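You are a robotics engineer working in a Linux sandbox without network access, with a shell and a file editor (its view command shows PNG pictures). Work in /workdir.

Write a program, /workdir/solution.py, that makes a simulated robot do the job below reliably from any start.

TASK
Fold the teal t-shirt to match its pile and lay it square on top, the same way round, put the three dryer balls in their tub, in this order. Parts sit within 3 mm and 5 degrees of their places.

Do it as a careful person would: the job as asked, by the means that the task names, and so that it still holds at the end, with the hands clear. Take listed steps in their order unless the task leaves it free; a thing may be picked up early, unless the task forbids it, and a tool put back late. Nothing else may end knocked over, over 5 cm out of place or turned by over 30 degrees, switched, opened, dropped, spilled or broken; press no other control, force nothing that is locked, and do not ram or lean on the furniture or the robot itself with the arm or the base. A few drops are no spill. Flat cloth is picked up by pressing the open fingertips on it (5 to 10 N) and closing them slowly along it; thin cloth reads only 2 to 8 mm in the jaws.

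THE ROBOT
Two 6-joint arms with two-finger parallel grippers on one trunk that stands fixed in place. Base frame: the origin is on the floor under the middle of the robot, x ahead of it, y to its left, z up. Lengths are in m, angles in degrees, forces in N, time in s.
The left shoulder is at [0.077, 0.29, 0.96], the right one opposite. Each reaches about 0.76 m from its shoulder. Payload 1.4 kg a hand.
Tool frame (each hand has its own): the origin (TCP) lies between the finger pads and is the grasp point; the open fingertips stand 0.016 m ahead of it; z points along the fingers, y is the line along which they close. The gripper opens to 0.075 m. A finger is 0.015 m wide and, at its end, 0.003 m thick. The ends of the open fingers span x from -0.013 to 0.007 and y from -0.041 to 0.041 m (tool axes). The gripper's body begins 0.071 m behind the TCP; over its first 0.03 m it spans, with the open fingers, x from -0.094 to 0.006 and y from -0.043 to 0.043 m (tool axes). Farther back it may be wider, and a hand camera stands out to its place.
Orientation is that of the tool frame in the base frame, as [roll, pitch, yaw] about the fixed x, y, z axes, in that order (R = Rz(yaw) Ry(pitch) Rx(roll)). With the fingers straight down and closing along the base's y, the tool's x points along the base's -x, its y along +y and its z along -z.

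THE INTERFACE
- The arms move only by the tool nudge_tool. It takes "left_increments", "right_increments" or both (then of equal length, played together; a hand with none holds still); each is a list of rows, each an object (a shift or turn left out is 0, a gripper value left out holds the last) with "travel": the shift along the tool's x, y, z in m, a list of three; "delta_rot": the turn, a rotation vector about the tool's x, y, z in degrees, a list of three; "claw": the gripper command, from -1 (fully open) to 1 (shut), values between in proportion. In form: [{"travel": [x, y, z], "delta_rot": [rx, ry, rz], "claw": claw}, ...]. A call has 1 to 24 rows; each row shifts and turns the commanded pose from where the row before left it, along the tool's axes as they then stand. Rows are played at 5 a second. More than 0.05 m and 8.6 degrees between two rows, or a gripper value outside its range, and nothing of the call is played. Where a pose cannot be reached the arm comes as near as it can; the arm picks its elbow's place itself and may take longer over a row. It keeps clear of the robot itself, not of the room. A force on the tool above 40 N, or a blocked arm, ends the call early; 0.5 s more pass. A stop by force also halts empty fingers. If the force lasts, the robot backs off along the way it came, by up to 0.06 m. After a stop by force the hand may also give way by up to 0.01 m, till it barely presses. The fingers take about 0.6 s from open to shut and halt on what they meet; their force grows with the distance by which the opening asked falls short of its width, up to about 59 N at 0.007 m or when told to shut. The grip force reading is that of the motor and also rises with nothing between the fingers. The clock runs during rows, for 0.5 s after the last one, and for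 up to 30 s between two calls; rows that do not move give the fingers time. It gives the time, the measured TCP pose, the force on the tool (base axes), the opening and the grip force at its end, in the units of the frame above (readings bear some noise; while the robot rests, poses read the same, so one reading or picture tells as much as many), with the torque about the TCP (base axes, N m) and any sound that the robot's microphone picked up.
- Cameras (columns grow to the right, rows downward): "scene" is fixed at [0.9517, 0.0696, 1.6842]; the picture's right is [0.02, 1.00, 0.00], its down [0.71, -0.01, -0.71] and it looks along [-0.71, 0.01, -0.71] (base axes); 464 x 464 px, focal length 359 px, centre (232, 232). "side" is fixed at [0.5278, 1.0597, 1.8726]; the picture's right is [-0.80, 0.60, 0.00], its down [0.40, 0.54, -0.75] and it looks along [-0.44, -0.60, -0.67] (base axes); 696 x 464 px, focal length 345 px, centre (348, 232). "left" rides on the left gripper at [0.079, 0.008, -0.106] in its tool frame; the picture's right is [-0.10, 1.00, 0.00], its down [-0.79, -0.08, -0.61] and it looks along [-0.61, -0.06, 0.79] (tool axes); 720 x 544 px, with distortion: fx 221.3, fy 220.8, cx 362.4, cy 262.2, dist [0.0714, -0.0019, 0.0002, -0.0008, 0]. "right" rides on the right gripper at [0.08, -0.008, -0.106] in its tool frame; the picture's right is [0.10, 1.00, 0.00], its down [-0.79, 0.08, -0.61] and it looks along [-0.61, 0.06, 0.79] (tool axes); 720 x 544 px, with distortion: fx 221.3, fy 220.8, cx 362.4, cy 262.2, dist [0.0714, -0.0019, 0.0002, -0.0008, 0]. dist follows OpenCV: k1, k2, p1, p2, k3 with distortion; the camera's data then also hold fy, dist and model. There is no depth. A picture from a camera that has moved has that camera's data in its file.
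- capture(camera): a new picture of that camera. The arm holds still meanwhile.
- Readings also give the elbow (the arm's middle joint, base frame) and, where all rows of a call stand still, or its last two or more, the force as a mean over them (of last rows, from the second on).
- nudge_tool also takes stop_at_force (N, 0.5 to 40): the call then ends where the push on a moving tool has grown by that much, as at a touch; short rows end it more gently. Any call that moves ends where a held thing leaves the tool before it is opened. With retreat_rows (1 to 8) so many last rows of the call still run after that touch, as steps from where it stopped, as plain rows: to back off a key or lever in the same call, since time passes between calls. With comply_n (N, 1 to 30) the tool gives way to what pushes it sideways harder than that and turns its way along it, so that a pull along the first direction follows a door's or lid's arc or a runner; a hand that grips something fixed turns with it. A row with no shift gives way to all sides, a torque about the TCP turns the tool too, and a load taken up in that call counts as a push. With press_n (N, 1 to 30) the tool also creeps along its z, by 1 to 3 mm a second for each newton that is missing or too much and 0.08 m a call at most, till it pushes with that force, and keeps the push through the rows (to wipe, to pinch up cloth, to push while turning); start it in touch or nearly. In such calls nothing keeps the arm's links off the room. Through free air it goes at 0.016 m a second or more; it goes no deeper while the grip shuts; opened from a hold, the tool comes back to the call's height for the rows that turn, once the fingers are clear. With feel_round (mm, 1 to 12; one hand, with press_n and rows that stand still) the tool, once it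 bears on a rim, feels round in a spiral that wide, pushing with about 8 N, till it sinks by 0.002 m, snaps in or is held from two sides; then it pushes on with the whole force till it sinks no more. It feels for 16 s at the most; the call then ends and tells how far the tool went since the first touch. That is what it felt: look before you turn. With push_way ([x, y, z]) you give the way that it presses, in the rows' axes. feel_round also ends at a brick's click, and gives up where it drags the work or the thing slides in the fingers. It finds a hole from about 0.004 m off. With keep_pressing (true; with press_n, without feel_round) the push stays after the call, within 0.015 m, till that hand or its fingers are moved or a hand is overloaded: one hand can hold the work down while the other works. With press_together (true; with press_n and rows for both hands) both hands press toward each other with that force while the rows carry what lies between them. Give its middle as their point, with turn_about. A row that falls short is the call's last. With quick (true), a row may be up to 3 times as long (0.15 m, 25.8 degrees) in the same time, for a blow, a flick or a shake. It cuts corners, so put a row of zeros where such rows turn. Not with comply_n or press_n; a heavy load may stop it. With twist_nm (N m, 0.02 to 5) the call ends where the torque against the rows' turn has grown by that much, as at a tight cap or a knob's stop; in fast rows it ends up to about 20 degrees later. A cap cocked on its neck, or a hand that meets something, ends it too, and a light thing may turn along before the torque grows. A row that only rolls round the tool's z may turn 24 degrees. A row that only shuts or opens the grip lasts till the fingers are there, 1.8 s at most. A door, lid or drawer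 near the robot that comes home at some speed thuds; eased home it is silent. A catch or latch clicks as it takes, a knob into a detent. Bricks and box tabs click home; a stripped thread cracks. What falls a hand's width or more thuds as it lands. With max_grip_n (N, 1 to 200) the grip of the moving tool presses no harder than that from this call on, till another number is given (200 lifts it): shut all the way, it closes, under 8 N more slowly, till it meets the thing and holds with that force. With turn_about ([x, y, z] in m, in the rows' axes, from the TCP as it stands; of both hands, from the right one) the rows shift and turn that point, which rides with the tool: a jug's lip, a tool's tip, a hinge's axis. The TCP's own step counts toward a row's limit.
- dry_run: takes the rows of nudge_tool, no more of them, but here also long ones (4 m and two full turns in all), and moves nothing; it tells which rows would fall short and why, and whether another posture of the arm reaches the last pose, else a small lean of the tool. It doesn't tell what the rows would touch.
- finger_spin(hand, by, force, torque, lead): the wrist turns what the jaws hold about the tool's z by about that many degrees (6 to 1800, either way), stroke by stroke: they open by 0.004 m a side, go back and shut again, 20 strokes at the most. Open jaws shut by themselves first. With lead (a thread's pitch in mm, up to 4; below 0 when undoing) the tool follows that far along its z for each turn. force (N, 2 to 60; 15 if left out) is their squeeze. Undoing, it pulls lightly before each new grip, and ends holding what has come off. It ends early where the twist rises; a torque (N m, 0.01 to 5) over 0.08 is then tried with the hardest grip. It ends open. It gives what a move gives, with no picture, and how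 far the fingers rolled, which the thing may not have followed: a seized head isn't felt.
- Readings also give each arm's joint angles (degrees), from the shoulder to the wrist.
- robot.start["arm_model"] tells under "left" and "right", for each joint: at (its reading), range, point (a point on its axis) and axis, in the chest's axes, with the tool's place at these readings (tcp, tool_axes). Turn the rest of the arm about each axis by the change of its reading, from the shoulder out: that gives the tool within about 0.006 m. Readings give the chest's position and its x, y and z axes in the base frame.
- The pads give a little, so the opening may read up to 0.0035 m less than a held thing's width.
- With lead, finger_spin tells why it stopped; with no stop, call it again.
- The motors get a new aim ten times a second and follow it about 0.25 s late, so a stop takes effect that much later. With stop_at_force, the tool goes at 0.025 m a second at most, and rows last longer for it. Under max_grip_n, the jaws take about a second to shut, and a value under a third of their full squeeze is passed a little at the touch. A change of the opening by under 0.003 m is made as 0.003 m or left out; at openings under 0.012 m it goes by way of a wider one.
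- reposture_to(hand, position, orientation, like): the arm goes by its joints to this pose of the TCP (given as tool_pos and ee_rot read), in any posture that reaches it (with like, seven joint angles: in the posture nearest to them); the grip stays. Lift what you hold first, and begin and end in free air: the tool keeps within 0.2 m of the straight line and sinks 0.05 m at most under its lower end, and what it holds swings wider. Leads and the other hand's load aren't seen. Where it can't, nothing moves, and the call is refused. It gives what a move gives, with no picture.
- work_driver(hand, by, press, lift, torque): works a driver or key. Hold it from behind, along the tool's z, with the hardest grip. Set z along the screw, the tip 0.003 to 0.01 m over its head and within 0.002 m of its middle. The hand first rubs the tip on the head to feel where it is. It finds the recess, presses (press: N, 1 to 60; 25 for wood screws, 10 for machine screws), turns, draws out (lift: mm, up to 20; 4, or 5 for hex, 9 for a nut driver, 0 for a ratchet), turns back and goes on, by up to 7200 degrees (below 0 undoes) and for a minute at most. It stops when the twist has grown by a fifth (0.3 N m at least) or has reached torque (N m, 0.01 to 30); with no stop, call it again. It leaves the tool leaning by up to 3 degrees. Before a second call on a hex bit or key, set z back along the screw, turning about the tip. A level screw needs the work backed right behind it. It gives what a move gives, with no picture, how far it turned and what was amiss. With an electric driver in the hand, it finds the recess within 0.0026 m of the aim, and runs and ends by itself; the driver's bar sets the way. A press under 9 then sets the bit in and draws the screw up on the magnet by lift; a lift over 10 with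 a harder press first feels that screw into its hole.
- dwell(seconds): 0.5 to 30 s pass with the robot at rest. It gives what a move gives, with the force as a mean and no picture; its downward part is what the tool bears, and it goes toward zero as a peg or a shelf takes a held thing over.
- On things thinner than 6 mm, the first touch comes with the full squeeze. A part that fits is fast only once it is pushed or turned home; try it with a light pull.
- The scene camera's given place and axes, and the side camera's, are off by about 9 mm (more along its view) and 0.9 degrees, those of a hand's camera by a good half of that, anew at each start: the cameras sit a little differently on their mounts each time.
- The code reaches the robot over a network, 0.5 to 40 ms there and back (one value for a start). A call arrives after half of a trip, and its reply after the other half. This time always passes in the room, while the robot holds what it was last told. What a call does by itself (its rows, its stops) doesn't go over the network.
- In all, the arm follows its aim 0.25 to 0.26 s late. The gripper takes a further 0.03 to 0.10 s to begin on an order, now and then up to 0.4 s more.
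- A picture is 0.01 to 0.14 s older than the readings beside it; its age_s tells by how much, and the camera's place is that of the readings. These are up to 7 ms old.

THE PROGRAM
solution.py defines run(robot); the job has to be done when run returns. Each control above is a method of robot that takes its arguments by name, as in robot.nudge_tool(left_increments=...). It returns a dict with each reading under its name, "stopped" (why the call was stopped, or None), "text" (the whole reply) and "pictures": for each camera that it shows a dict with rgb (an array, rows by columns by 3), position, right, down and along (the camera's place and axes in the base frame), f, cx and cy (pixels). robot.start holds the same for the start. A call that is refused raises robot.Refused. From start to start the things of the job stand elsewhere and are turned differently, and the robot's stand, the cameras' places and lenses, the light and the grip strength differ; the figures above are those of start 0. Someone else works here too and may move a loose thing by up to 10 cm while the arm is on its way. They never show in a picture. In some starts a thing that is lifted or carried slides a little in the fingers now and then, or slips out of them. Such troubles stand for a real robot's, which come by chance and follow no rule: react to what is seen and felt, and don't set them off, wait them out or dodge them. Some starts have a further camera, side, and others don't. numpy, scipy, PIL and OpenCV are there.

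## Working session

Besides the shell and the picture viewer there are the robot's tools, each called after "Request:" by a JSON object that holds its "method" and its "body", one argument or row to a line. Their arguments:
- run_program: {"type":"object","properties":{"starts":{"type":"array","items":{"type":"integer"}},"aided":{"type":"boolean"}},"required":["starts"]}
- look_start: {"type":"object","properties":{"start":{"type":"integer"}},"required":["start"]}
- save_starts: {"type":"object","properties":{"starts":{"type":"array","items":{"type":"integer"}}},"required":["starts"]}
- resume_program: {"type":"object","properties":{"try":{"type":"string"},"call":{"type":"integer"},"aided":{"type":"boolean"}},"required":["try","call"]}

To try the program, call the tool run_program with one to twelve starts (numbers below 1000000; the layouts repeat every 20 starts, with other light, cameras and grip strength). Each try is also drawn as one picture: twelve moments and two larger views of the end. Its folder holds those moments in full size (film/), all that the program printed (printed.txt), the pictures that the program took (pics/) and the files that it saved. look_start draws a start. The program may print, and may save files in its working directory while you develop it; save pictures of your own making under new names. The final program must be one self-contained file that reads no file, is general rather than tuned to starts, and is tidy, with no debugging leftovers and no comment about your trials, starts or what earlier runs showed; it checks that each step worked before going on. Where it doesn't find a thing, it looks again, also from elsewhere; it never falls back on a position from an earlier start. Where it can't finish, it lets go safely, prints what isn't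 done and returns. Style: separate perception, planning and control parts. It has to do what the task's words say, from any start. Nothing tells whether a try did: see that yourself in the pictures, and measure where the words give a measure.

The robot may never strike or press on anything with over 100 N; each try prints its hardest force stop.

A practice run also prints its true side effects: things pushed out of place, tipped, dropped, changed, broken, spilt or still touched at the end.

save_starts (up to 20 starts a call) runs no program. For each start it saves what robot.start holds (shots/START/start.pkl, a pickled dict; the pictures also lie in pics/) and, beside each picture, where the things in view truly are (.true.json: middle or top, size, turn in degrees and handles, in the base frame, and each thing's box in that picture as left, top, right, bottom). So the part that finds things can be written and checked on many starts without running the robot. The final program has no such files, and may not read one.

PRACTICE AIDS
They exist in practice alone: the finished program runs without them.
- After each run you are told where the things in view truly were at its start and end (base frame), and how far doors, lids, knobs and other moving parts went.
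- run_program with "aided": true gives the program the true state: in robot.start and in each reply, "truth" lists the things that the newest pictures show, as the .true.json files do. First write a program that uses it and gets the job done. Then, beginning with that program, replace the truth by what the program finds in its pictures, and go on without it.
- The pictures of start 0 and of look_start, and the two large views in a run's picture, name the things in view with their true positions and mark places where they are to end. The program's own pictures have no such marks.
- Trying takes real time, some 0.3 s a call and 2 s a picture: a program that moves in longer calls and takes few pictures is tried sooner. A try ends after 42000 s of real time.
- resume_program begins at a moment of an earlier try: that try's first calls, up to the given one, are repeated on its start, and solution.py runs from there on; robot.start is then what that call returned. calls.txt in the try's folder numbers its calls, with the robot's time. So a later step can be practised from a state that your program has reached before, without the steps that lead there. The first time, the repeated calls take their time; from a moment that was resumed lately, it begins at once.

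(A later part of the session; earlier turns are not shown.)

View /workdir/view/a.png

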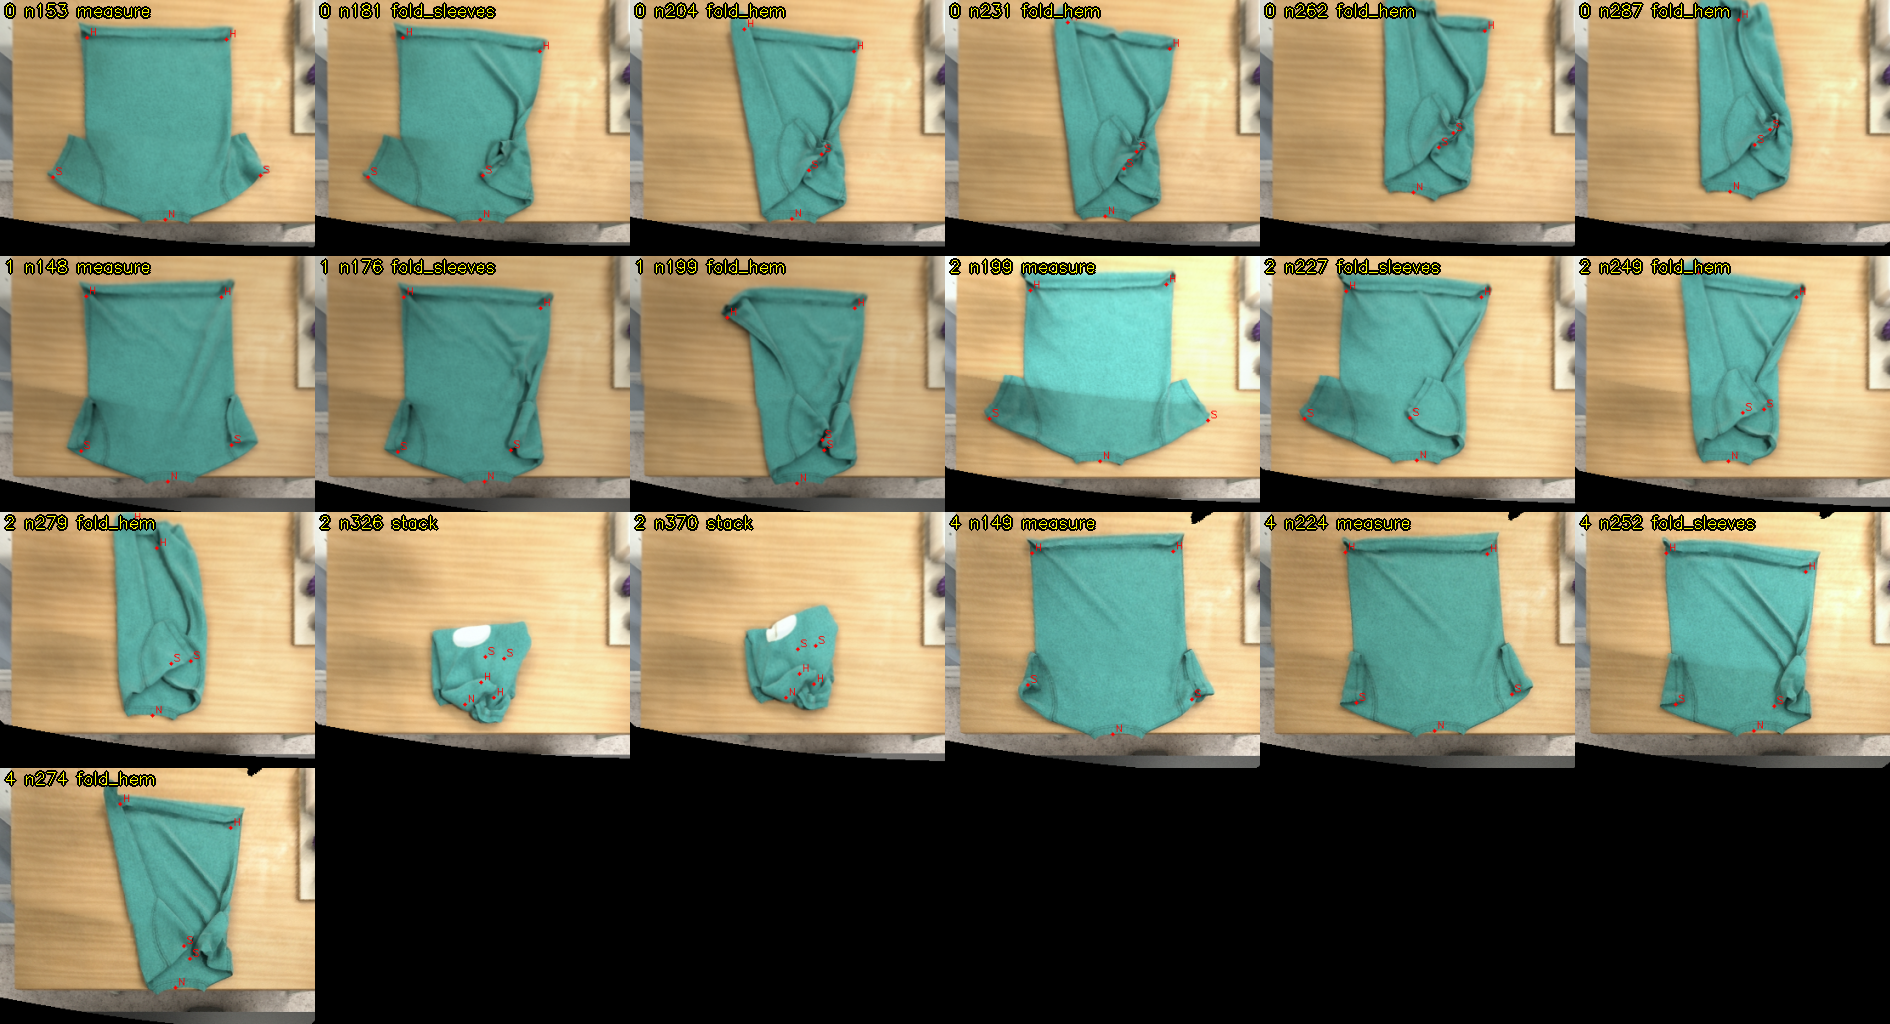

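View /workdir/view/b.png

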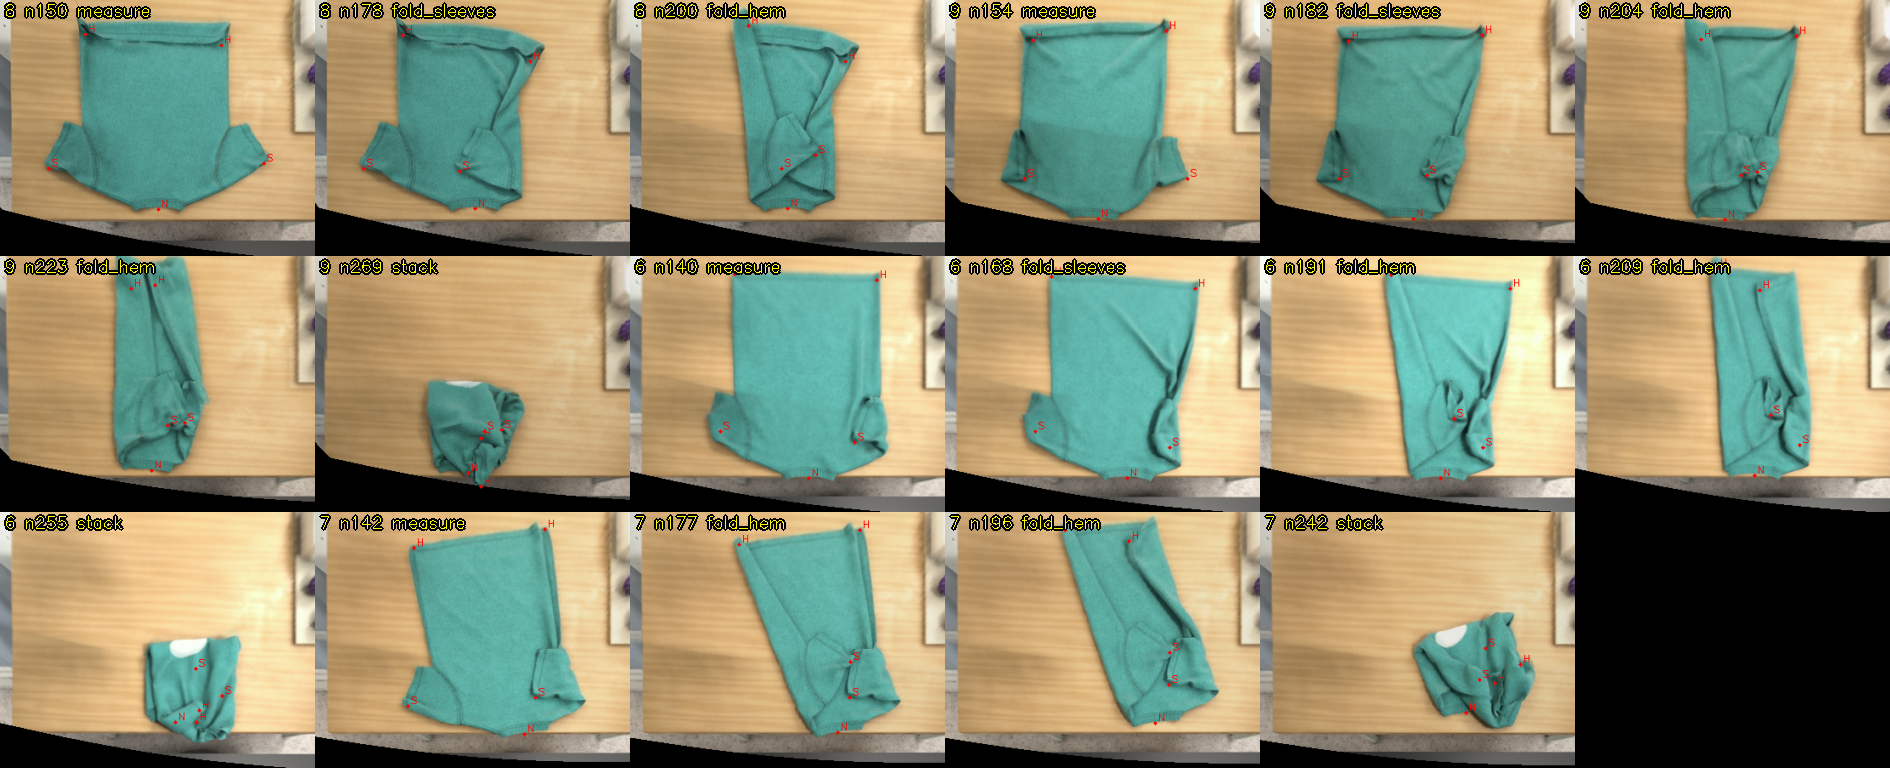

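View /workdir/runs/010_start6/film.png

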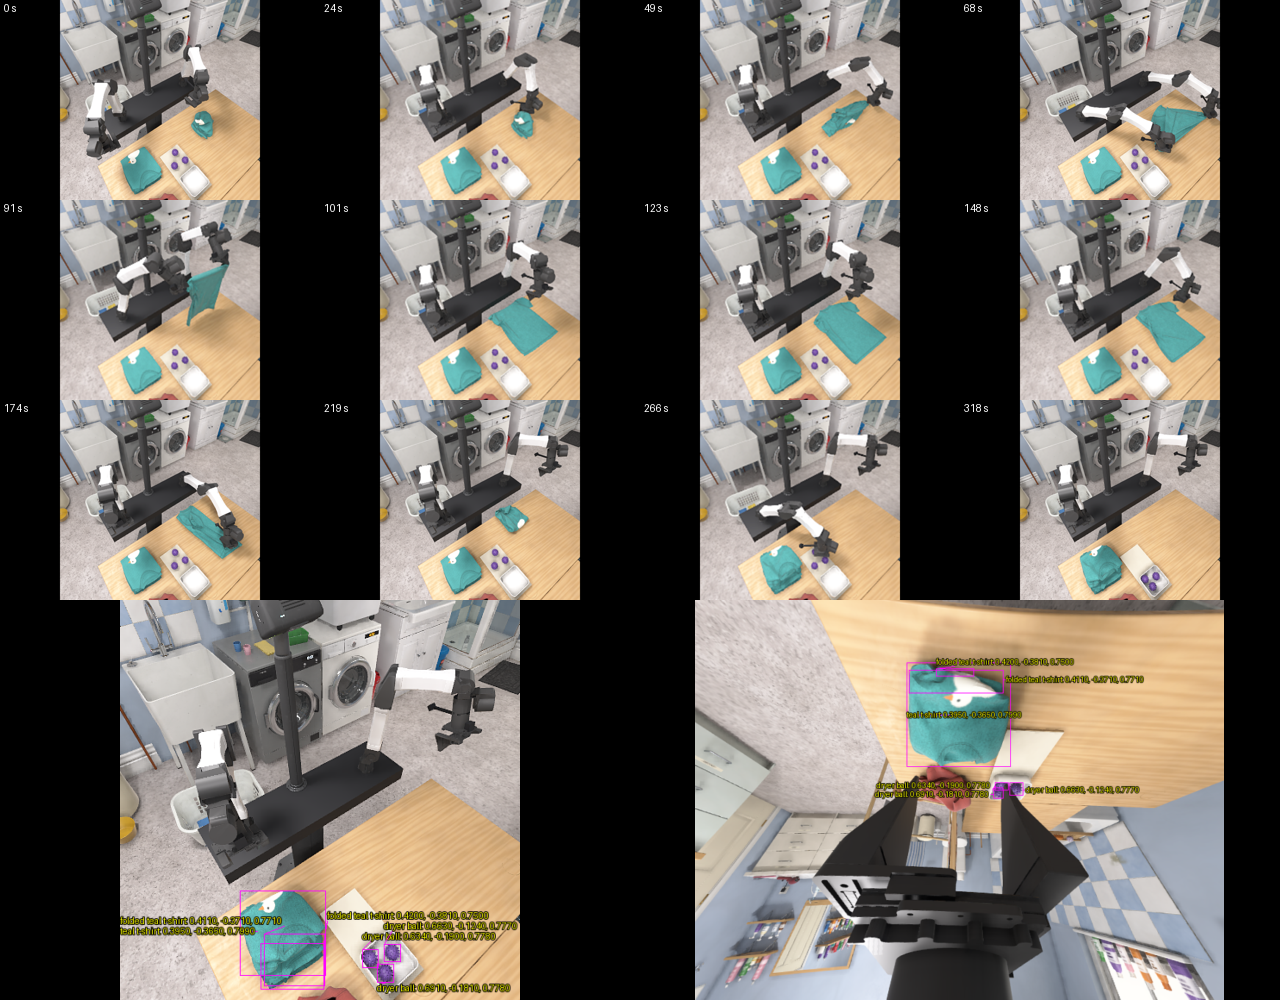

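```bash
cd /workdir; cat src/60_job.py
```

```text
# ======================================================================================
# The job: the shirt
# ======================================================================================

MOST_STARTS, MOST_LAYS = 5, 4
HELD_BACK, PEEK_LEAN = 0.06, -18.0  # how far short of its place a sleeve halts for a look at the fold, and the hand's lean there
FOLD_ROUNDING, FOLD_TOLERANCE = 0.0, 0.02
FOLD_LOOP = 0.014  # of the length, that the round fold across takes up
HEM_END = 0.025  # from the middle line, to which the sides of the hem are carried
EXTRA_WIDTH, EXTRA_LENGTH = 0.006, 0.014  # of the folded shirt, over the outline of the pile's rounded top


class ShirtJob:
    """Folds the shirt and lays it on the pile. Each step looks first, and gives the step that is to follow."""

    def __init__(self, arms, scout, handler):
        self.arms, self.scout, self.handler = arms, scout, handler
        self.first_grips, self.starts, self.lays = [], 1, 0
        self.lay = self.body = self.sighting = None

    def run(self):
        """Go through the steps, trying again or starting over after trouble; tells whether the shirt got done."""
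        step, failures = self.open_up, 0
        while step is not None and self.starts <= MOST_STARTS:
            try:
                step, failures = step(), 0
            except Trouble as trouble:
                print(f"{step.__name__}: {trouble}")
                self.handler.put_down()
                failures += 1
                if failures > 2 or isinstance(trouble, OutOfReach):
                    step, failures = self.start_over("the step does not come off"), 0
        return step is None

    def start_over(self, reason, grips=()):
        print(f"starting over: {reason}")
        self.first_grips, self.starts, self.lays = list(grips), self.starts + 1, 0
        return self.open_up

    def open_up(self):
        """Get hold of two tips of the shirt that lie far apart, and lay it out doubled between them."""
        scout, handler, table = self.scout, self.handler, self.scout.table
        firsts, self.first_grips = self.first_grips, []
        cloth = scout.find("left", scout.shirt_in)
        if cloth is None:
            return self.fetch
        middle = cloth.places.mean(0)
        grips = firsts + sorted(grips_at_tips(cloth, middle, 10), key=lambda grip: grip.edge[0] > middle[0] + 0.03)
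        for pick in range(4):
            try:
                held = handler.pinch({"left": grips}, cloth)["left"]
            except OutOfReach:
                return self.fetch
            by_corner = pick > 0 or any(distance(held, first.edge) < 0.04 for first in firsts)
            handler.trail_out()
            scout.go("right", (table.near + 0.07, table.right + 0.03, table.height + 0.31), 16)
            cloth = scout.shirt_in([scout.eyes.look("right")])
            if cloth is None:
                raise Trouble("the shirt is not in sight")
            grips = grips_at_tips(cloth, self.arms.tip("left")[:2], 3)
            long_enough = distance(grips[0].edge, self.arms.tip("left")[:2]) > NECK[1] - 0.01 * pick
            if by_corner and long_enough and handler.choose_grip("right", grips[:1]):
                break
            handler.let_go()
        else:
            raise Trouble("no two tips of the shirt could be had")
        handler.pinch({"right": grips[:1]}, cloth)
        self.lay = handler.lay_out(BY_TIPS)
        return self.spread_out

    def fetch(self):
        """Bring the shirt back to the free part of the table from where only the right hand reaches it."""
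        scout, handler = self.scout, self.handler
        cloths = scout.find("right", lambda views: find_cloths(views, scout.pile.height, within=scout.table.cells(WORK_AREA)))
        if cloths is None:
            raise Trouble("the shirt is not in sight")
        cloth = max(cloths, key=lambda cloth: (scout.pile.outside(cloth.places) > 0.01).sum())
        grips = grips_at_tips(cloth, scout.pile.middle, 8)
        handler.pinch({"right": [replace(grip, bite=0.04) for grip in grips]}, cloth)
        handler.carry([[{"right": self.arms.tip("right") + (0, 0, 0.2)}]], 0.24, handler.headings())
        handler.put_down()
        return self.start_over("the shirt was out of the left hand's reach")

    def spread_out(self):
        """Take the laid shirt where it will hang more open, and lay it again: in the end by its hem, front down."""
        cloth = self.scout.look_at_shirt()
        spread = find_spread(cloth, self.lay)
        if spread.lies_open() and wearers_right(cloth) * left_of(spread.outline().way)[1] < 0:
            return self.start_over("the shirt would come to lie front up", grips_to_start_over(cloth, spread))
        for grips, laying in holds_for(cloth, spread) if self.lays < MOST_LAYS else []:
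            with suppress(OutOfReach):
                self.handler.pinch(grips, cloth)
                self.lay, self.lays = self.handler.lay_out(laying), self.lays + 1
                return self.measure if laying == BY_HEM else self.spread_out
        return self.start_over("the shirt does not come open", grips_to_start_over(cloth, spread))

    def measure(self):
        """See that the shirt lies flat and front down, and where its middle line runs."""
        cloth = self.scout.look_at_shirt()
        flat = find_flat(cloth)
        if cloth.shows_print or flat.overlap < 0.82:
            return self.spread_out
        self.body, self.sighting = find_body(cloth, flat), cloth
        return self.fold_sleeves

    def follow_body(self):
        """Look at the partly folded shirt, and move its body along if it has shifted."""
        cloth = self.scout.look_at_shirt()
        shift = find_drift(self.sighting, cloth)[0]
        self.body, self.sighting = replace(self.body, middle=self.body.middle + shift), cloth
        core = cloth.grid.paint(replace(self.body, length=self.body.length - 0.1, width=0.13).corners())
        if cloth.mask[core].mean() < 0.95:
            raise Trouble("the shirt no longer lies flat")
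        return cloth

    @property
    def width(self):
        return self.scout.pile.width + EXTRA_WIDTH

    def fold_sleeves(self):
        """Fold both shoulders in to the width of the pile."""
        for side in (1, -1):
            cloth = self.follow_body()
            if side_edge(cloth, self.body, side, 0.25, 0.48).max(initial=0) > self.width / 2 + 2 * FOLD_TOLERANCE:
                other = shoulder_edge(cloth, self.body, -side) or self.width / 2
                self.fold_sleeve(cloth, side, self.width - other if abs(other - self.width / 2) < 0.025 else self.width / 2)
        return self.fold_hem

    def fold_sleeve(self, cloth, side, line):
        """Carry a sleeve over the back, until the fold is seen to lie this far from the middle line."""
        scout, handler, arms, body = self.scout, self.handler, self.arms, self.body
        grip, inward = sleeve_grip(cloth, body, side), -side * left_of(body.way)
        held = handler.pinch({"left": [grip]}, cloth)["left"]
        start, heading = arms.tip("left")[:2], {"left": heading_of(-body.way)}
        halt = start + (2 * (side * body.local(held)[1] - line) - 0.015 - HELD_BACK) * inward
        arc = fold_arc(start, halt, scout.table.height, 0.045)
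        handler.carry([[{"left": place} for place in arc]], 0.16, heading, PEEK_LEAN)
        close = scout.close_up(scout.eyes.look("left"), cloth, halt, 0.26)
        edge = close and find_fold(cloth, close, body, side)
        rest = HELD_BACK if edge is None else np.clip(2 * (edge - line) - FOLD_ROUNDING, -0.02, 0.16)
        handler.carry([[{"left": at(halt + share * rest * inward, scout.table.height + height)}
                        for share, height in ((0.8, 0.04), (1.0, 0.024))]], 0.12, heading)
        handler.let_go()

    def fold_hem(self):
        """Fold both sides of the hem in, nearly to the middle line."""
        handler = self.handler
        for side in (1, -1, 1, -1):
            cloth, body = self.follow_body(), self.body
            if side_edge(cloth, body, side, 0.0, 0.12).max(initial=0) > self.width / 2 + FOLD_TOLERANCE:
                held = handler.pinch({"left": hem_grips(cloth, body, side)}, cloth)["left"]
                start = self.arms.tip("left")[:2]
                end = start - (body.local(held)[1] - side * HEM_END) * left_of(body.way)
                handler.carry([[{"left": place} for place in fold_arc(start, end, self.scout.table.height, 0.02)]],
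                              0.16, handler.headings())
                handler.let_go()
        return self.fold_across

    def fold_across(self):
        """Carry the hem over onto the shoulders."""
        scout, handler, floor = self.scout, self.handler, self.scout.table.height
        cloth = self.follow_body()
        strip = find_strip(cloth, self.body)
        if abs(strip.width - self.width) > 0.05 or cloth.match(strip) < 0.75:
            return self.start_over("the sides did not fold straight")
        held = handler.pinch({"left": [hem_middle_grip(cloth, strip)]}, cloth)["left"]
        start = self.arms.tip("left")[:2]
        stroke = 2 * (strip.length / 2 - scout.pile.length - EXTRA_LENGTH - strip.local(held)[0]) - FOLD_LOOP
        handler.carry(([{"left": place} for place in fold_arc(start, start + (stroke - cut) * strip.way, floor, 0.03)]
                       for cut in (0, 0.01, 0.02)), 0.16, {"left": heading_of(-strip.way)}, -10.0)
        handler.let_go()
        return self.stack

    def stack(self):
        """Hang the folded shirt from its fold, carry it over the balls, and lay it on the pile, which turns its collar up."""
        scout, handler, arms = self.scout, self.handler, self.arms
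        pile = scout.look_at_pile()
        cloth = scout.look_at_shirt(0.012)
        packet = box_around(cloth.places, AHEAD, cloth.height)
        if max(abs(packet.length - pile.length), abs(packet.width - pile.width)) > 0.06 or cloth.match(packet) < 0.78:
            return self.start_over("the folded shirt does not match the pile")
        held = {hand: packet.local(place) for hand, place in handler.pinch(fold_grips(cloth, packet), cloth).items()}
        starts = {hand: arms.tip(hand)[:2] - 0.003 * SIDE[hand] * left_of(packet.way) for hand in HANDS}
        ends = {hand: pile.place(-along, across - 0.003 * SIDE[hand]) for hand, (along, across) in held.items()}
        depth = packet.length / 2 + np.mean([along for along, _ in held.values()])
        handler.carry([[{hand: at(starts[hand] - back * depth * packet.way, height) for hand in HANDS} for back, height in
                        ((0.45, scout.table.height + 0.8 * depth), (0.3, pile.height + depth + 0.07))]],
                      0.2, handler.headings(), END_LEAN)
        headings = {hand: heading + heading_of(pile.way) - heading_of(packet.way) for hand, heading in handler.headings().items()}

        def station(ahead, height):
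            return {hand: at(ends[hand] + ahead * pile.way, pile.height + height) for hand in HANDS}

        handler.carry(([station(0.06, depth + 0.08), station(far, depth + 0.03), station(far - 0.02, depth - 0.025),
                        station(0.35 * far, 0.5 * depth), station(0.015, 0.05), station(0, 0.018)]
                       for far in np.arange(depth + 0.03, depth - 0.08, -0.01)), (0.24, 0.15, 0.12, 0.12, 0.12, 0.12), headings, END_LEAN)
        handler.let_go()
        return self.check_stack

    def check_stack(self):
        scout, pile = self.scout, self.scout.pile
        cloths = scout.find("right", lambda views: find_cloths(views, pile.height + 0.01))
        tops = [cloth for cloth in cloths or [] if pile.outside(cloth.places.mean(0)) < 0]
        if not tops or pile.outside(tops[0].rim).max() > 0.06:
            return self.start_over("the shirt does not lie square on the pile")
        return None


# ======================================================================================
# The job: the balls
# ======================================================================================

BALL_COUNT, BALL_SQUEEZE = 3, 15.0
RELEASE_HEIGHT = 0.018  # of a ball's middle over the tub's rim, so that the fingers open above the rim


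class BallJob:
    """Puts the balls in their tub."""

    def __init__(self, arms, scout):
        self.arms, self.scout = arms, scout

    def run(self):
        """Move ball after ball, looking in between; gives the number of balls that are not seen in the tub."""
        missing = BALL_COUNT
        for _ in range(10):
            try:
                loose, inside = self.look()
                missing = max(BALL_COUNT - len(inside), len(loose))
                if not loose:
                    break
                self.move_ball(loose, inside)
            except Trouble as trouble:
                print(f"balls: {trouble}")
                self.set_down()
        return missing

    def look(self):
        """The balls outside the tub, the nearest first, and those in it."""
        scout, table = self.scout, self.scout.table
        scout.make_way("right")
        scout.go("right", at((scout.tub.middle if scout.tub else table.board) - (0.18, 0.02), table.height + 0.26), 20)
        close = [scout.eyes.look("right")]
        scout.tub = find_tub(close, table) or scout.find("right", lambda views: find_tub(views, table))
        if scout.tub is None:
            raise Trouble("the tub is not in sight")
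        inside = [ball for ball in find_balls(close, table.height + BALL_HEIGHT) if scout.tub.outside(ball) < 0]
        loose = []

        def all_found(views):
            loose[:] = [ball for ball in find_balls(views, table.height + BALL_HEIGHT) if scout.tub.outside(ball) > 0.005
                        and ball[0] > table.near]
            return len(loose) + len(inside) >= BALL_COUNT

        if not scout.find("right", all_found) and not loose:
            scout.find("left", all_found)
        return sorted(loose, key=lambda ball: ball[0]), inside

    def reach(self, hand, place, obstacles, **options):
        """An attitude in which a hand can come down on a place; None if there is none."""
        floor = self.scout.table.height + BALL_HEIGHT - BALL_RADIUS
        for turn in rank_attitudes(hand, place - (0, 0, 0.012), floor, obstacles, **options):
            if self.arms.can_go({hand: [(place + (0, 0, height), turn) for height in (0.12, 0.0)]}):
                return turn
        return None

    def move_ball(self, loose, inside):
        arms, scout, ball = self.arms, self.scout, loose[0]
        obstacles = ball_spheres(loose[1:] + inside) + rim_spheres(scout.tub)
        hand = "right" if ball[1] < 0.08 else "left"
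        scout.make_way(hand)
        nearest = min((sphere[:2] for sphere in obstacles), key=lambda place: distance(place, ball[:2]))
        turn = self.reach(hand, ball, obstacles, jaws=heading_of(nearest - ball[:2]) + 90 if distance(nearest, ball[:2]) < 0.07 else None)
        if turn is None:
            raise Trouble("a ball is out of reach")
        arms.move({hand: [(ball + (0, 0, 0.14), turn), ball + (0, 0, HOVER)]}, (0.5, 0.24), FULL_OPENING)
        seen = find_balls([scout.eyes.look(hand)], ball[2], Grid(ball[:2] - 0.07, ball[:2] + 0.07))
        near = [other for other in seen if distance(other, ball) < 0.025]
        if not near:
            raise Trouble("a ball is no longer where it was seen")
        ball = near[0] - arms.lag(hand)
        arms.move({hand: [ball + (0, 0, 0.045), ball]}, 0.1)
        arms.grip([hand], 0.0, max_grip_n=BALL_SQUEEZE)
        self.check_hold(hand)
        arms.move({hand: [ball + (0, 0, 0.1)]}, 0.2)
        for spot in free_spots(scout.tub, inside):
            spot = at(spot, scout.tub.height + RELEASE_HEIGHT)
            turn = self.reach(hand, spot, obstacles, like=arms.wish[hand], tilt=40)
            if turn is not None:
                break
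        else:
            raise Trouble("the tub is out of reach")
        arms.move({hand: [(spot + (0, 0, 0.05), turn)]}, 0.2, rest=1)
        self.check_hold(hand)
        arms.move({hand: [spot - arms.lag(hand)]}, 0.08)
        arms.grip([hand], 2 * BALL_RADIUS + 0.012)
        arms.rise([hand], 0.1)

    def holds(self, hand):
        return 1.4 * BALL_RADIUS < self.arms.opening(hand) < 2.3 * BALL_RADIUS

    def check_hold(self, hand):
        if not self.holds(hand):
            raise Trouble("the ball is not between the fingers")

    def set_down(self):
        """Put a ball that is still in a hand down on the bare table."""
        arms, table = self.arms, self.scout.table
        for hand in filter(self.holds, HANDS):
            spot = np.array([table.near + 0.12, table.board[1] + 0.08, table.height + BALL_RADIUS + 0.003])
            with suppress(Trouble):
                arms.rise([hand], 0.08)
                arms.move({hand: [(spot + (0, 0, 0.12), attitude(bearing(hand, spot), 6)), spot]}, (0.2, 0.1))
                arms.grip([hand], FULL_OPENING)


def run(robot):
    arms = Arms(robot)
    scout = Scout(robot, arms)
    handler = Handler(arms, scout)
    undone = ["the shirt is not folded and on its pile", "the balls are not in their tub"]
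    try:
        scout.survey()
        if ShirtJob(arms, scout, handler).run():
            missing = BallJob(arms, scout).run()
            undone = [f"{missing} of the balls are not seen in the tub"] if missing else []
    except Trouble as trouble:
        print(trouble)
    handler.let_go()
    with suppress(Trouble):
        scout.make_way("right")
        scout.make_way("left")
    print("Not done: " + "; ".join(undone) if undone else "Done: the shirt lies on its pile and the balls are in their tub.")
```

```bash
cd /workdir; cat src/50_handling.py
```

```text
# ======================================================================================
# Control: looking about
# ======================================================================================

# Poses (place, lean) from which a hand's camera shows its side of the table: the usual two, then two more.
LOOKOUTS = {"left": [((0.42, 0.22, 1.07), 22), ((0.25, 0.22, 1.05), 13), ((0.3, 0.02, 1.08), 20), ((0.3, 0.45, 1.08), 20)],
            "right": [((0.42, -0.25, 1.07), 22), ((0.26, -0.36, 1.07), 19), ((0.3, -0.5, 1.08), 20), ((0.3, -0.15, 1.08), 20)]}
PARKING = {"left": ((0.3, 0.48, 1.05), 15), "right": LOOKOUTS["right"][1]}
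FINGER_LENGTH = 0.016


class Scout:
    """Looks about, and keeps what is known of the table and of the things that stand on it."""

    def __init__(self, robot, arms):
        self.arms, self.eyes = arms, Eyes(robot, arms)
        self.start_views = {hand: View(robot.start["pictures"][hand], arms.place(hand), arms.turn(hand), arms.opening(hand))
                            for hand in HANDS}
        self.table = self.pile = self.tub = None
        self.balls = []

    def go(self, hand, place, lean):
        """Take an empty hand up and to a pose high over the table."""
        arms = self.arms
        if self.table and arms.tip(hand)[2] < self.table.height + 0.1:
            arms.rise([hand], 0.11)
        if distance(arms.aim[hand][0], place) > 0.005:
            arms.swing_to(hand, place, attitude(0, lean), FULL_OPENING)

    def make_way(self, hand):
        """Park the other hand; this one first, if it is the farther over on the wrong side."""
        other = OTHER[hand]
        if self.arms.place(hand)[1] * SIDE[hand] > max(self.arms.place(other)[1] * SIDE[other], 0.1):
            self.go(hand, *PARKING[hand])
        self.go(other, *PARKING[other])

    def find(self, hand, finder):
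        """What finder makes of a hand's views from its usual lookouts or, failing that, from more of them; else None."""
        self.make_way(hand)
        views, found = [], None
        for lookout in LOOKOUTS[hand]:
            self.go(hand, *lookout)
            views.append(self.eyes.look(hand))
            found = finder(views) if len(views) > 1 else None
            if found:
                break
        return found or None

    def calibrate(self):
        views = {hand: [self.start_views[hand]] for hand in HANDS}
        for index in (0, 1):
            self.arms.move({hand: [(LOOKOUTS[hand][index][0], attitude(0, LOOKOUTS[hand][index][1]))] for hand in HANDS},
                           0.7, FULL_OPENING)
            for hand in HANDS:
                views[hand].append(self.eyes.shoot(hand))
        for hand in HANDS:
            self.eyes.calibrate(hand, views[hand])
        return views["left"][1:], views["right"][1:]

    def survey(self):
        """Put the cameras right, and find the table, the pile, the balls and the tub."""
        left, right = self.calibrate()
        height = find_table_height(left + right)
        table = find_table(left + right, height) or self.find("right", lambda views: find_table(left + views, height))
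        pile = find_pile(right, height + 0.03) or self.find("right", lambda views: find_pile(views, height + 0.03))
        if table is None or pile is None:
            raise Trouble("the table with the balls, or the pile, is not in sight")
        rgb, seen = from_above(left, WORK_AREA, height)
        bare = places_of(WORK_AREA, morph(WORK_AREA, is_wood(rgb) & seen, cv2.MORPH_ERODE, 0.07))
        spot = bare[np.linalg.norm(bare - (table.near + 0.18, table.left - 0.15), axis=1).argmin()]
        heights = self.feel_heights({"left": at(spot, height), "right": at(pile.middle, pile.height)})
        self.table = find_table(left + right + list(self.start_views.values()), heights["left"]) or table
        self.pile = find_pile(right, heights["right"]) or pile
        self.balls, self.tub = find_balls(right, self.table.height + BALL_HEIGHT), find_tub(right, self.table)

    def feel_heights(self, places):
        """Lower the fingers onto surfaces that are about at these places; gives the surfaces' heights."""
        arms, heights = self.arms, {}
        arms.move({hand: [(place + (0, 0, 0.12), attitude(bearing(hand, place), 8)), place + (0, 0, 0.04)]
                   for hand, place in places.items()}, (0.5, 0.15), opening=0.02, rest=1)
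        sag = {hand: arms.lag(hand)[2] for hand in places}
        for _ in range(12):
            arms.move({hand: [arms.aim[hand][0] - (0, 0, 0.007)] for hand in places if hand not in heights}, 0.035)
            heights.update({hand: arms.place(hand)[2] - FINGER_LENGTH for hand in places
                            if hand not in heights and arms.lag(hand)[2] - sag[hand] > 0.007})
            if len(heights) == len(places):
                break
        arms.rise(places, 0.12)
        if len(heights) < len(places):
            raise Trouble("there is no surface where one was seen")
        return heights

    def shirt_in(self, views, thickness=0.004):
        """The largest teal thing on the table to the left of the pile; None if there is none."""
        beside_pile = WORK_AREA.points(0)[..., 1] > self.pile.corners(0.03)[:, 1].max()
        cloths = find_cloths(views, self.table.height + thickness, within=self.table.cells(WORK_AREA) & beside_pile)
        return cloths[0] if cloths else None

    def look_at_shirt(self, thickness=0.004):
        cloth = self.find("left", lambda views: self.shirt_in(views, thickness))
        if cloth is None:
            raise Trouble("the shirt is not in sight")
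        return cloth

    def look_at_pile(self):
        pile = self.find("right", lambda views: find_pile(views, self.pile.height))
        if pile is None:
            raise Trouble("the pile is not in sight")
        self.pile = pile
        return pile

    def close_up(self, view, cloth, place, reach):
        """The part of a sighting of the shirt that lies around a place, as a closer view shows it; None if it does not."""
        grid = Grid(place - reach, place + reach)
        within = cloth.grid.value(cloth.seen, grid.points(0))
        return next(iter(find_cloths([view], cloth.height, grid, 0.0005, within)), None)

    def shift_at(self, view, cloth, grip):
        """How far from its place in a sighting a grip shows in a closer view."""
        close = self.close_up(view, cloth, grip.edge, 0.12)
        if close is not None:
            around = np.linalg.norm(close.grid.points(0)[..., :2] - grip.edge, axis=-1) < 0.065
            shift, misfit = find_shift(cloth, close, around, 0.024)
            if misfit < 0.22:
                return grip.inward * (shift @ grip.inward) if grip.straight else shift
        raise Trouble("the shirt is no longer where it was seen")

    def floor_at(self, place):
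        return self.pile.height if self.pile.outside(place) < 0.03 else self.table.height

    def obstacles(self):
        return ball_spheres(self.balls) + (rim_spheres(self.tub) if self.tub else [])


# ======================================================================================
# Control: handling cloth
# ======================================================================================

HOVER, PRESS_FORCE = 0.07, 8.0
LEAST_HOLD = 0.0008


class Handler:
    """The ways in which the hands take, carry and lay cloth."""

    def __init__(self, arms, scout):
        self.arms, self.scout = arms, scout
        self.holding, self.pressing = set(), False

    def holds(self, hand):
        return self.arms.opening(hand) > LEAST_HOLD

    def headings(self):
        return {hand: self.arms.heading(hand) for hand in self.holding}

    def span(self):
        return distance(self.arms.tip("left")[:2], self.arms.tip("right")[:2])

    def over(self, grip, turn, height):
        """The TCP's place when the fingertips stand this high over a grip."""
        middle = grip.middle(self.scout.table, turn)
        return at(middle, self.scout.floor_at(middle) + height) - fingertip_offset(turn.as_matrix())

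    def choose_grip(self, hand, grips, others=()):
        """The first of these grips that a hand can get at from where it is, and its attitude there; else None."""
        obstacles = self.scout.obstacles() + list(others)
        if OTHER[hand] in self.holding:
            obstacles += hand_body(*self.arms.aim[OTHER[hand]])
        for grip in grips:
            middle = grip.middle(self.scout.table)
            floor = self.scout.floor_at(middle)
            for turn in rank_attitudes(hand, at(middle, floor), floor, obstacles, heading_of(grip.inward), grip.like,
                                       most_lean=PINCH_LEAN):
                if self.arms.can_go({hand: [(self.over(grip, turn, height), turn) for height in (0.15, HOVER, -0.03)]}):
                    return grip, turn
        return None

    def approach(self, choices):
        """Bring each hand over the first of its grips that it can get at; gives these grips and the attitudes."""
        chosen, bodies = {}, []
        for hand, grips in choices.items():
            if OTHER[hand] not in self.holding | set(chosen):
                self.scout.make_way(hand)
            chosen[hand] = self.choose_grip(hand, grips, bodies)
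            if chosen[hand] is None:
                raise OutOfReach(f"the {hand} hand cannot get at the shirt")
            grip, turn = chosen[hand]
            self.arms.move({hand: [(self.over(grip, turn, height), turn) for height in (0.15, HOVER)]}, (0.6, 0.3), PINCH_OPENING)
            bodies = hand_body(self.over(grip, turn, 0), turn)
        return chosen

    def press(self, poses):
        """Bring the open fingertips down to poses on a surface, and press them on it."""
        arms = self.arms
        resting = {hand: arms.push(hand) for hand in poses}
        depths = {hand: max(PRESS_FORCE * give_at(hand, place) - 0.004, 0.003) for hand, (place, _) in poses.items()}
        arms.move({hand: [(place + (0, 0, 0.018), turn), place - (0, 0, 0.003), place - (0, 0, depths[hand])]
                   for hand, (place, turn) in poses.items()}, (0.14, 0.036, 0.075))
        for _ in range(2):
            missing = {hand: PRESS_FORCE - arms.push(hand) + resting[hand] for hand in poses}
            paths = {hand: [arms.aim[hand][0] - (0, 0, min(missing[hand] * give_at(hand, place), 0.014))]
                     for hand, (place, _) in poses.items() if missing[hand] > 2}
            if paths:
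                arms.move(paths, 0.075)

    def pinch(self, choices, cloth):
        """Take the cloth with each hand at one of its grips; gives the places of this sighting that the hands then hold."""
        arms, chosen = self.arms, self.approach(choices)
        held, empty = {}, list(chosen)
        for deeper in (0.0, 0.008, 0.016):
            shifts, poses = {}, {}
            for hand in empty:
                view, (grip, turn) = self.scout.eyes.look(hand), chosen[hand]
                shifts[hand], turn = self.scout.shift_at(view, cloth, grip), levelled(turn, view.turn)
                chosen[hand] = grip, turn
                poses[hand] = self.over(replace(grip, edge=grip.edge + shifts[hand], bite=grip.bite + deeper), turn, 0), turn
            self.press(poses)
            self.holding, self.pressing = self.holding | set(empty), True
            arms.grip(empty, 0.0)
            held.update({hand: arms.tip(hand)[:2] - shifts[hand] for hand in empty})
            empty = [hand for hand in empty if not self.holds(hand)]
            if not empty:
                return held
            self.holding -= set(empty)
            arms.rise(empty, 0.06)
            arms.move({hand: [self.over(*chosen[hand], HOVER)] for hand in empty}, 0.2, PINCH_OPENING)
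        raise Trouble(f"the {empty[0]} hand gets no cloth between its fingers")

    def carry(self, routes, speeds, headings, lean=0.0):
        """Take the holding hands along the first route that they can go: stations, each a place for every hand's fingertips."""
        scout, arms = self.scout, self.arms
        for stations in routes:
            try:
                paths = {hand: [carry_pose(hand, station[hand], headings[hand], lean, scout.floor_at(station[hand]),
                                           scout.obstacles()) for station in stations] for hand in stations[0]}
            except Trouble:
                continue
            paces = list(np.broadcast_to(speeds, len(stations)))
            if self.pressing:
                paths = {hand: [at(arms.aim[hand][0], arms.place(hand)[2] + 0.005)] + path for hand, path in paths.items()}
                paces.insert(0, 0.2)
            if arms.can_go(paths):
                self.pressing = False
                arms.move(paths, paces)
                if not all(self.holds(hand) for hand in self.holding):
                    raise Trouble("the shirt has slipped out of a hand")
                return stations
        raise Trouble("the hands cannot carry the shirt that way")

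    def let_go(self):
        hands, self.holding, self.pressing = sorted(self.holding), set(), False
        if hands:
            with suppress(Trouble):
                self.arms.grip(hands, 0.03)
            self.arms.rise(hands, 0.13)

    def put_down(self):
        """Lower whatever the hands still hold onto the free part of the table, and let go."""
        arms, table = self.arms, self.scout.table
        with suppress(Trouble):
            for hand in [hand for hand in self.holding if not self.holds(hand)]:
                self.holding.remove(hand)
                self.scout.go(hand, *PARKING[hand])
            tips = {hand: arms.tip(hand) for hand in self.holding}
            middle = np.mean(list(tips.values()) or [at(table.board, 0)], axis=0)
            if middle[2] > table.height + 0.12:
                spot = np.array([table.near + 0.17, table.right + (0.28 if "left" in tips else 0.19)])
                highs = table.height + np.array([0.55, 0.45, 0.35]) if middle[1] < table.right + 0.12 else [middle[2]]
                self.carry(([{hand: place + tip - middle for hand, tip in tips.items()}
                             for place in (at(middle, high), at(spot, high), at(spot, table.height + 0.09))] for high in highs),
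                           0.3, self.headings())
        self.let_go()

    def trail_out(self):
        """Hang the shirt from the left hand and draw it out along the table, which leaves its lowest tip at the far end."""
        table, start = self.scout.table, self.arms.tip("left")
        first, last = np.array([table.near + 0.12, table.right + 0.02]), np.array([table.near + 0.19, table.left - 0.06])
        path = [at((start[:2] + first) / 2, table.height + 0.45), at(first, table.height + 0.6),
                at(last - (0, 0.04), table.height + 0.06), at(last, table.height + 0.02)]
        self.carry([[{"left": place} for place in path]], (0.45, 0.45, 0.3, 0.15), self.headings())

    def hang(self, laying):
        """Lift the shirt clear with both hands and draw it taut; gives the hands' span and their headings."""
        table, arms, span = self.scout.table, self.arms, self.span()
        swing = 90 - heading_of(arms.tip("left") - arms.tip("right"))
        headings = {hand: heading + swing for hand, heading in self.headings().items()}
        middle, height = np.array([table.near + 0.14, table.right + laying.side]), table.height + laying.depth + 0.06
        self.carry([[{hand: arms.tip(hand) + (0, 0, 0.09) for hand in HANDS}]], 0.2, self.headings())
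        self.carry([[pair_places(middle, span, AHEAD, height)]], 0.4, headings)
        while span < laying.widest:
            span += 0.02
            self.carry([[pair_places(middle, span, AHEAD, height)]], 0.1, headings)
            if span - self.span() > 0.014:
                return self.span(), headings
        return span, headings

    def lay_out(self, laying):
        """Hang the shirt from both hands, then lay it on the table by drawing it away from the robot."""
        (span, headings), table, depth = self.hang(laying), self.scout.table, laying.depth

        def station(ahead, height):
            return pair_places(np.array([table.near + ahead, table.right + laying.side]), span, AHEAD, table.height + height)

        starts = (-0.035, -0.025, -0.015, 0.0, 0.03)
        first = self.carry(([station(start, depth + 0.04)] for start in starts), 0.15, headings)[0]
        start = first["left"][0] - table.near
        last = self.carry(([station(start + laying.slide, depth - 0.04), station(end - 0.04, 0.07), station(end, 0.02)]
                           for end in laying.end - np.array([0, 0.015, 0.03])), (0.2, laying.speed, 0.12), headings)[-1]
        self.let_go()
        return Lay((last["left"] + last["right"])[:2] / 2, span, -AHEAD)
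```

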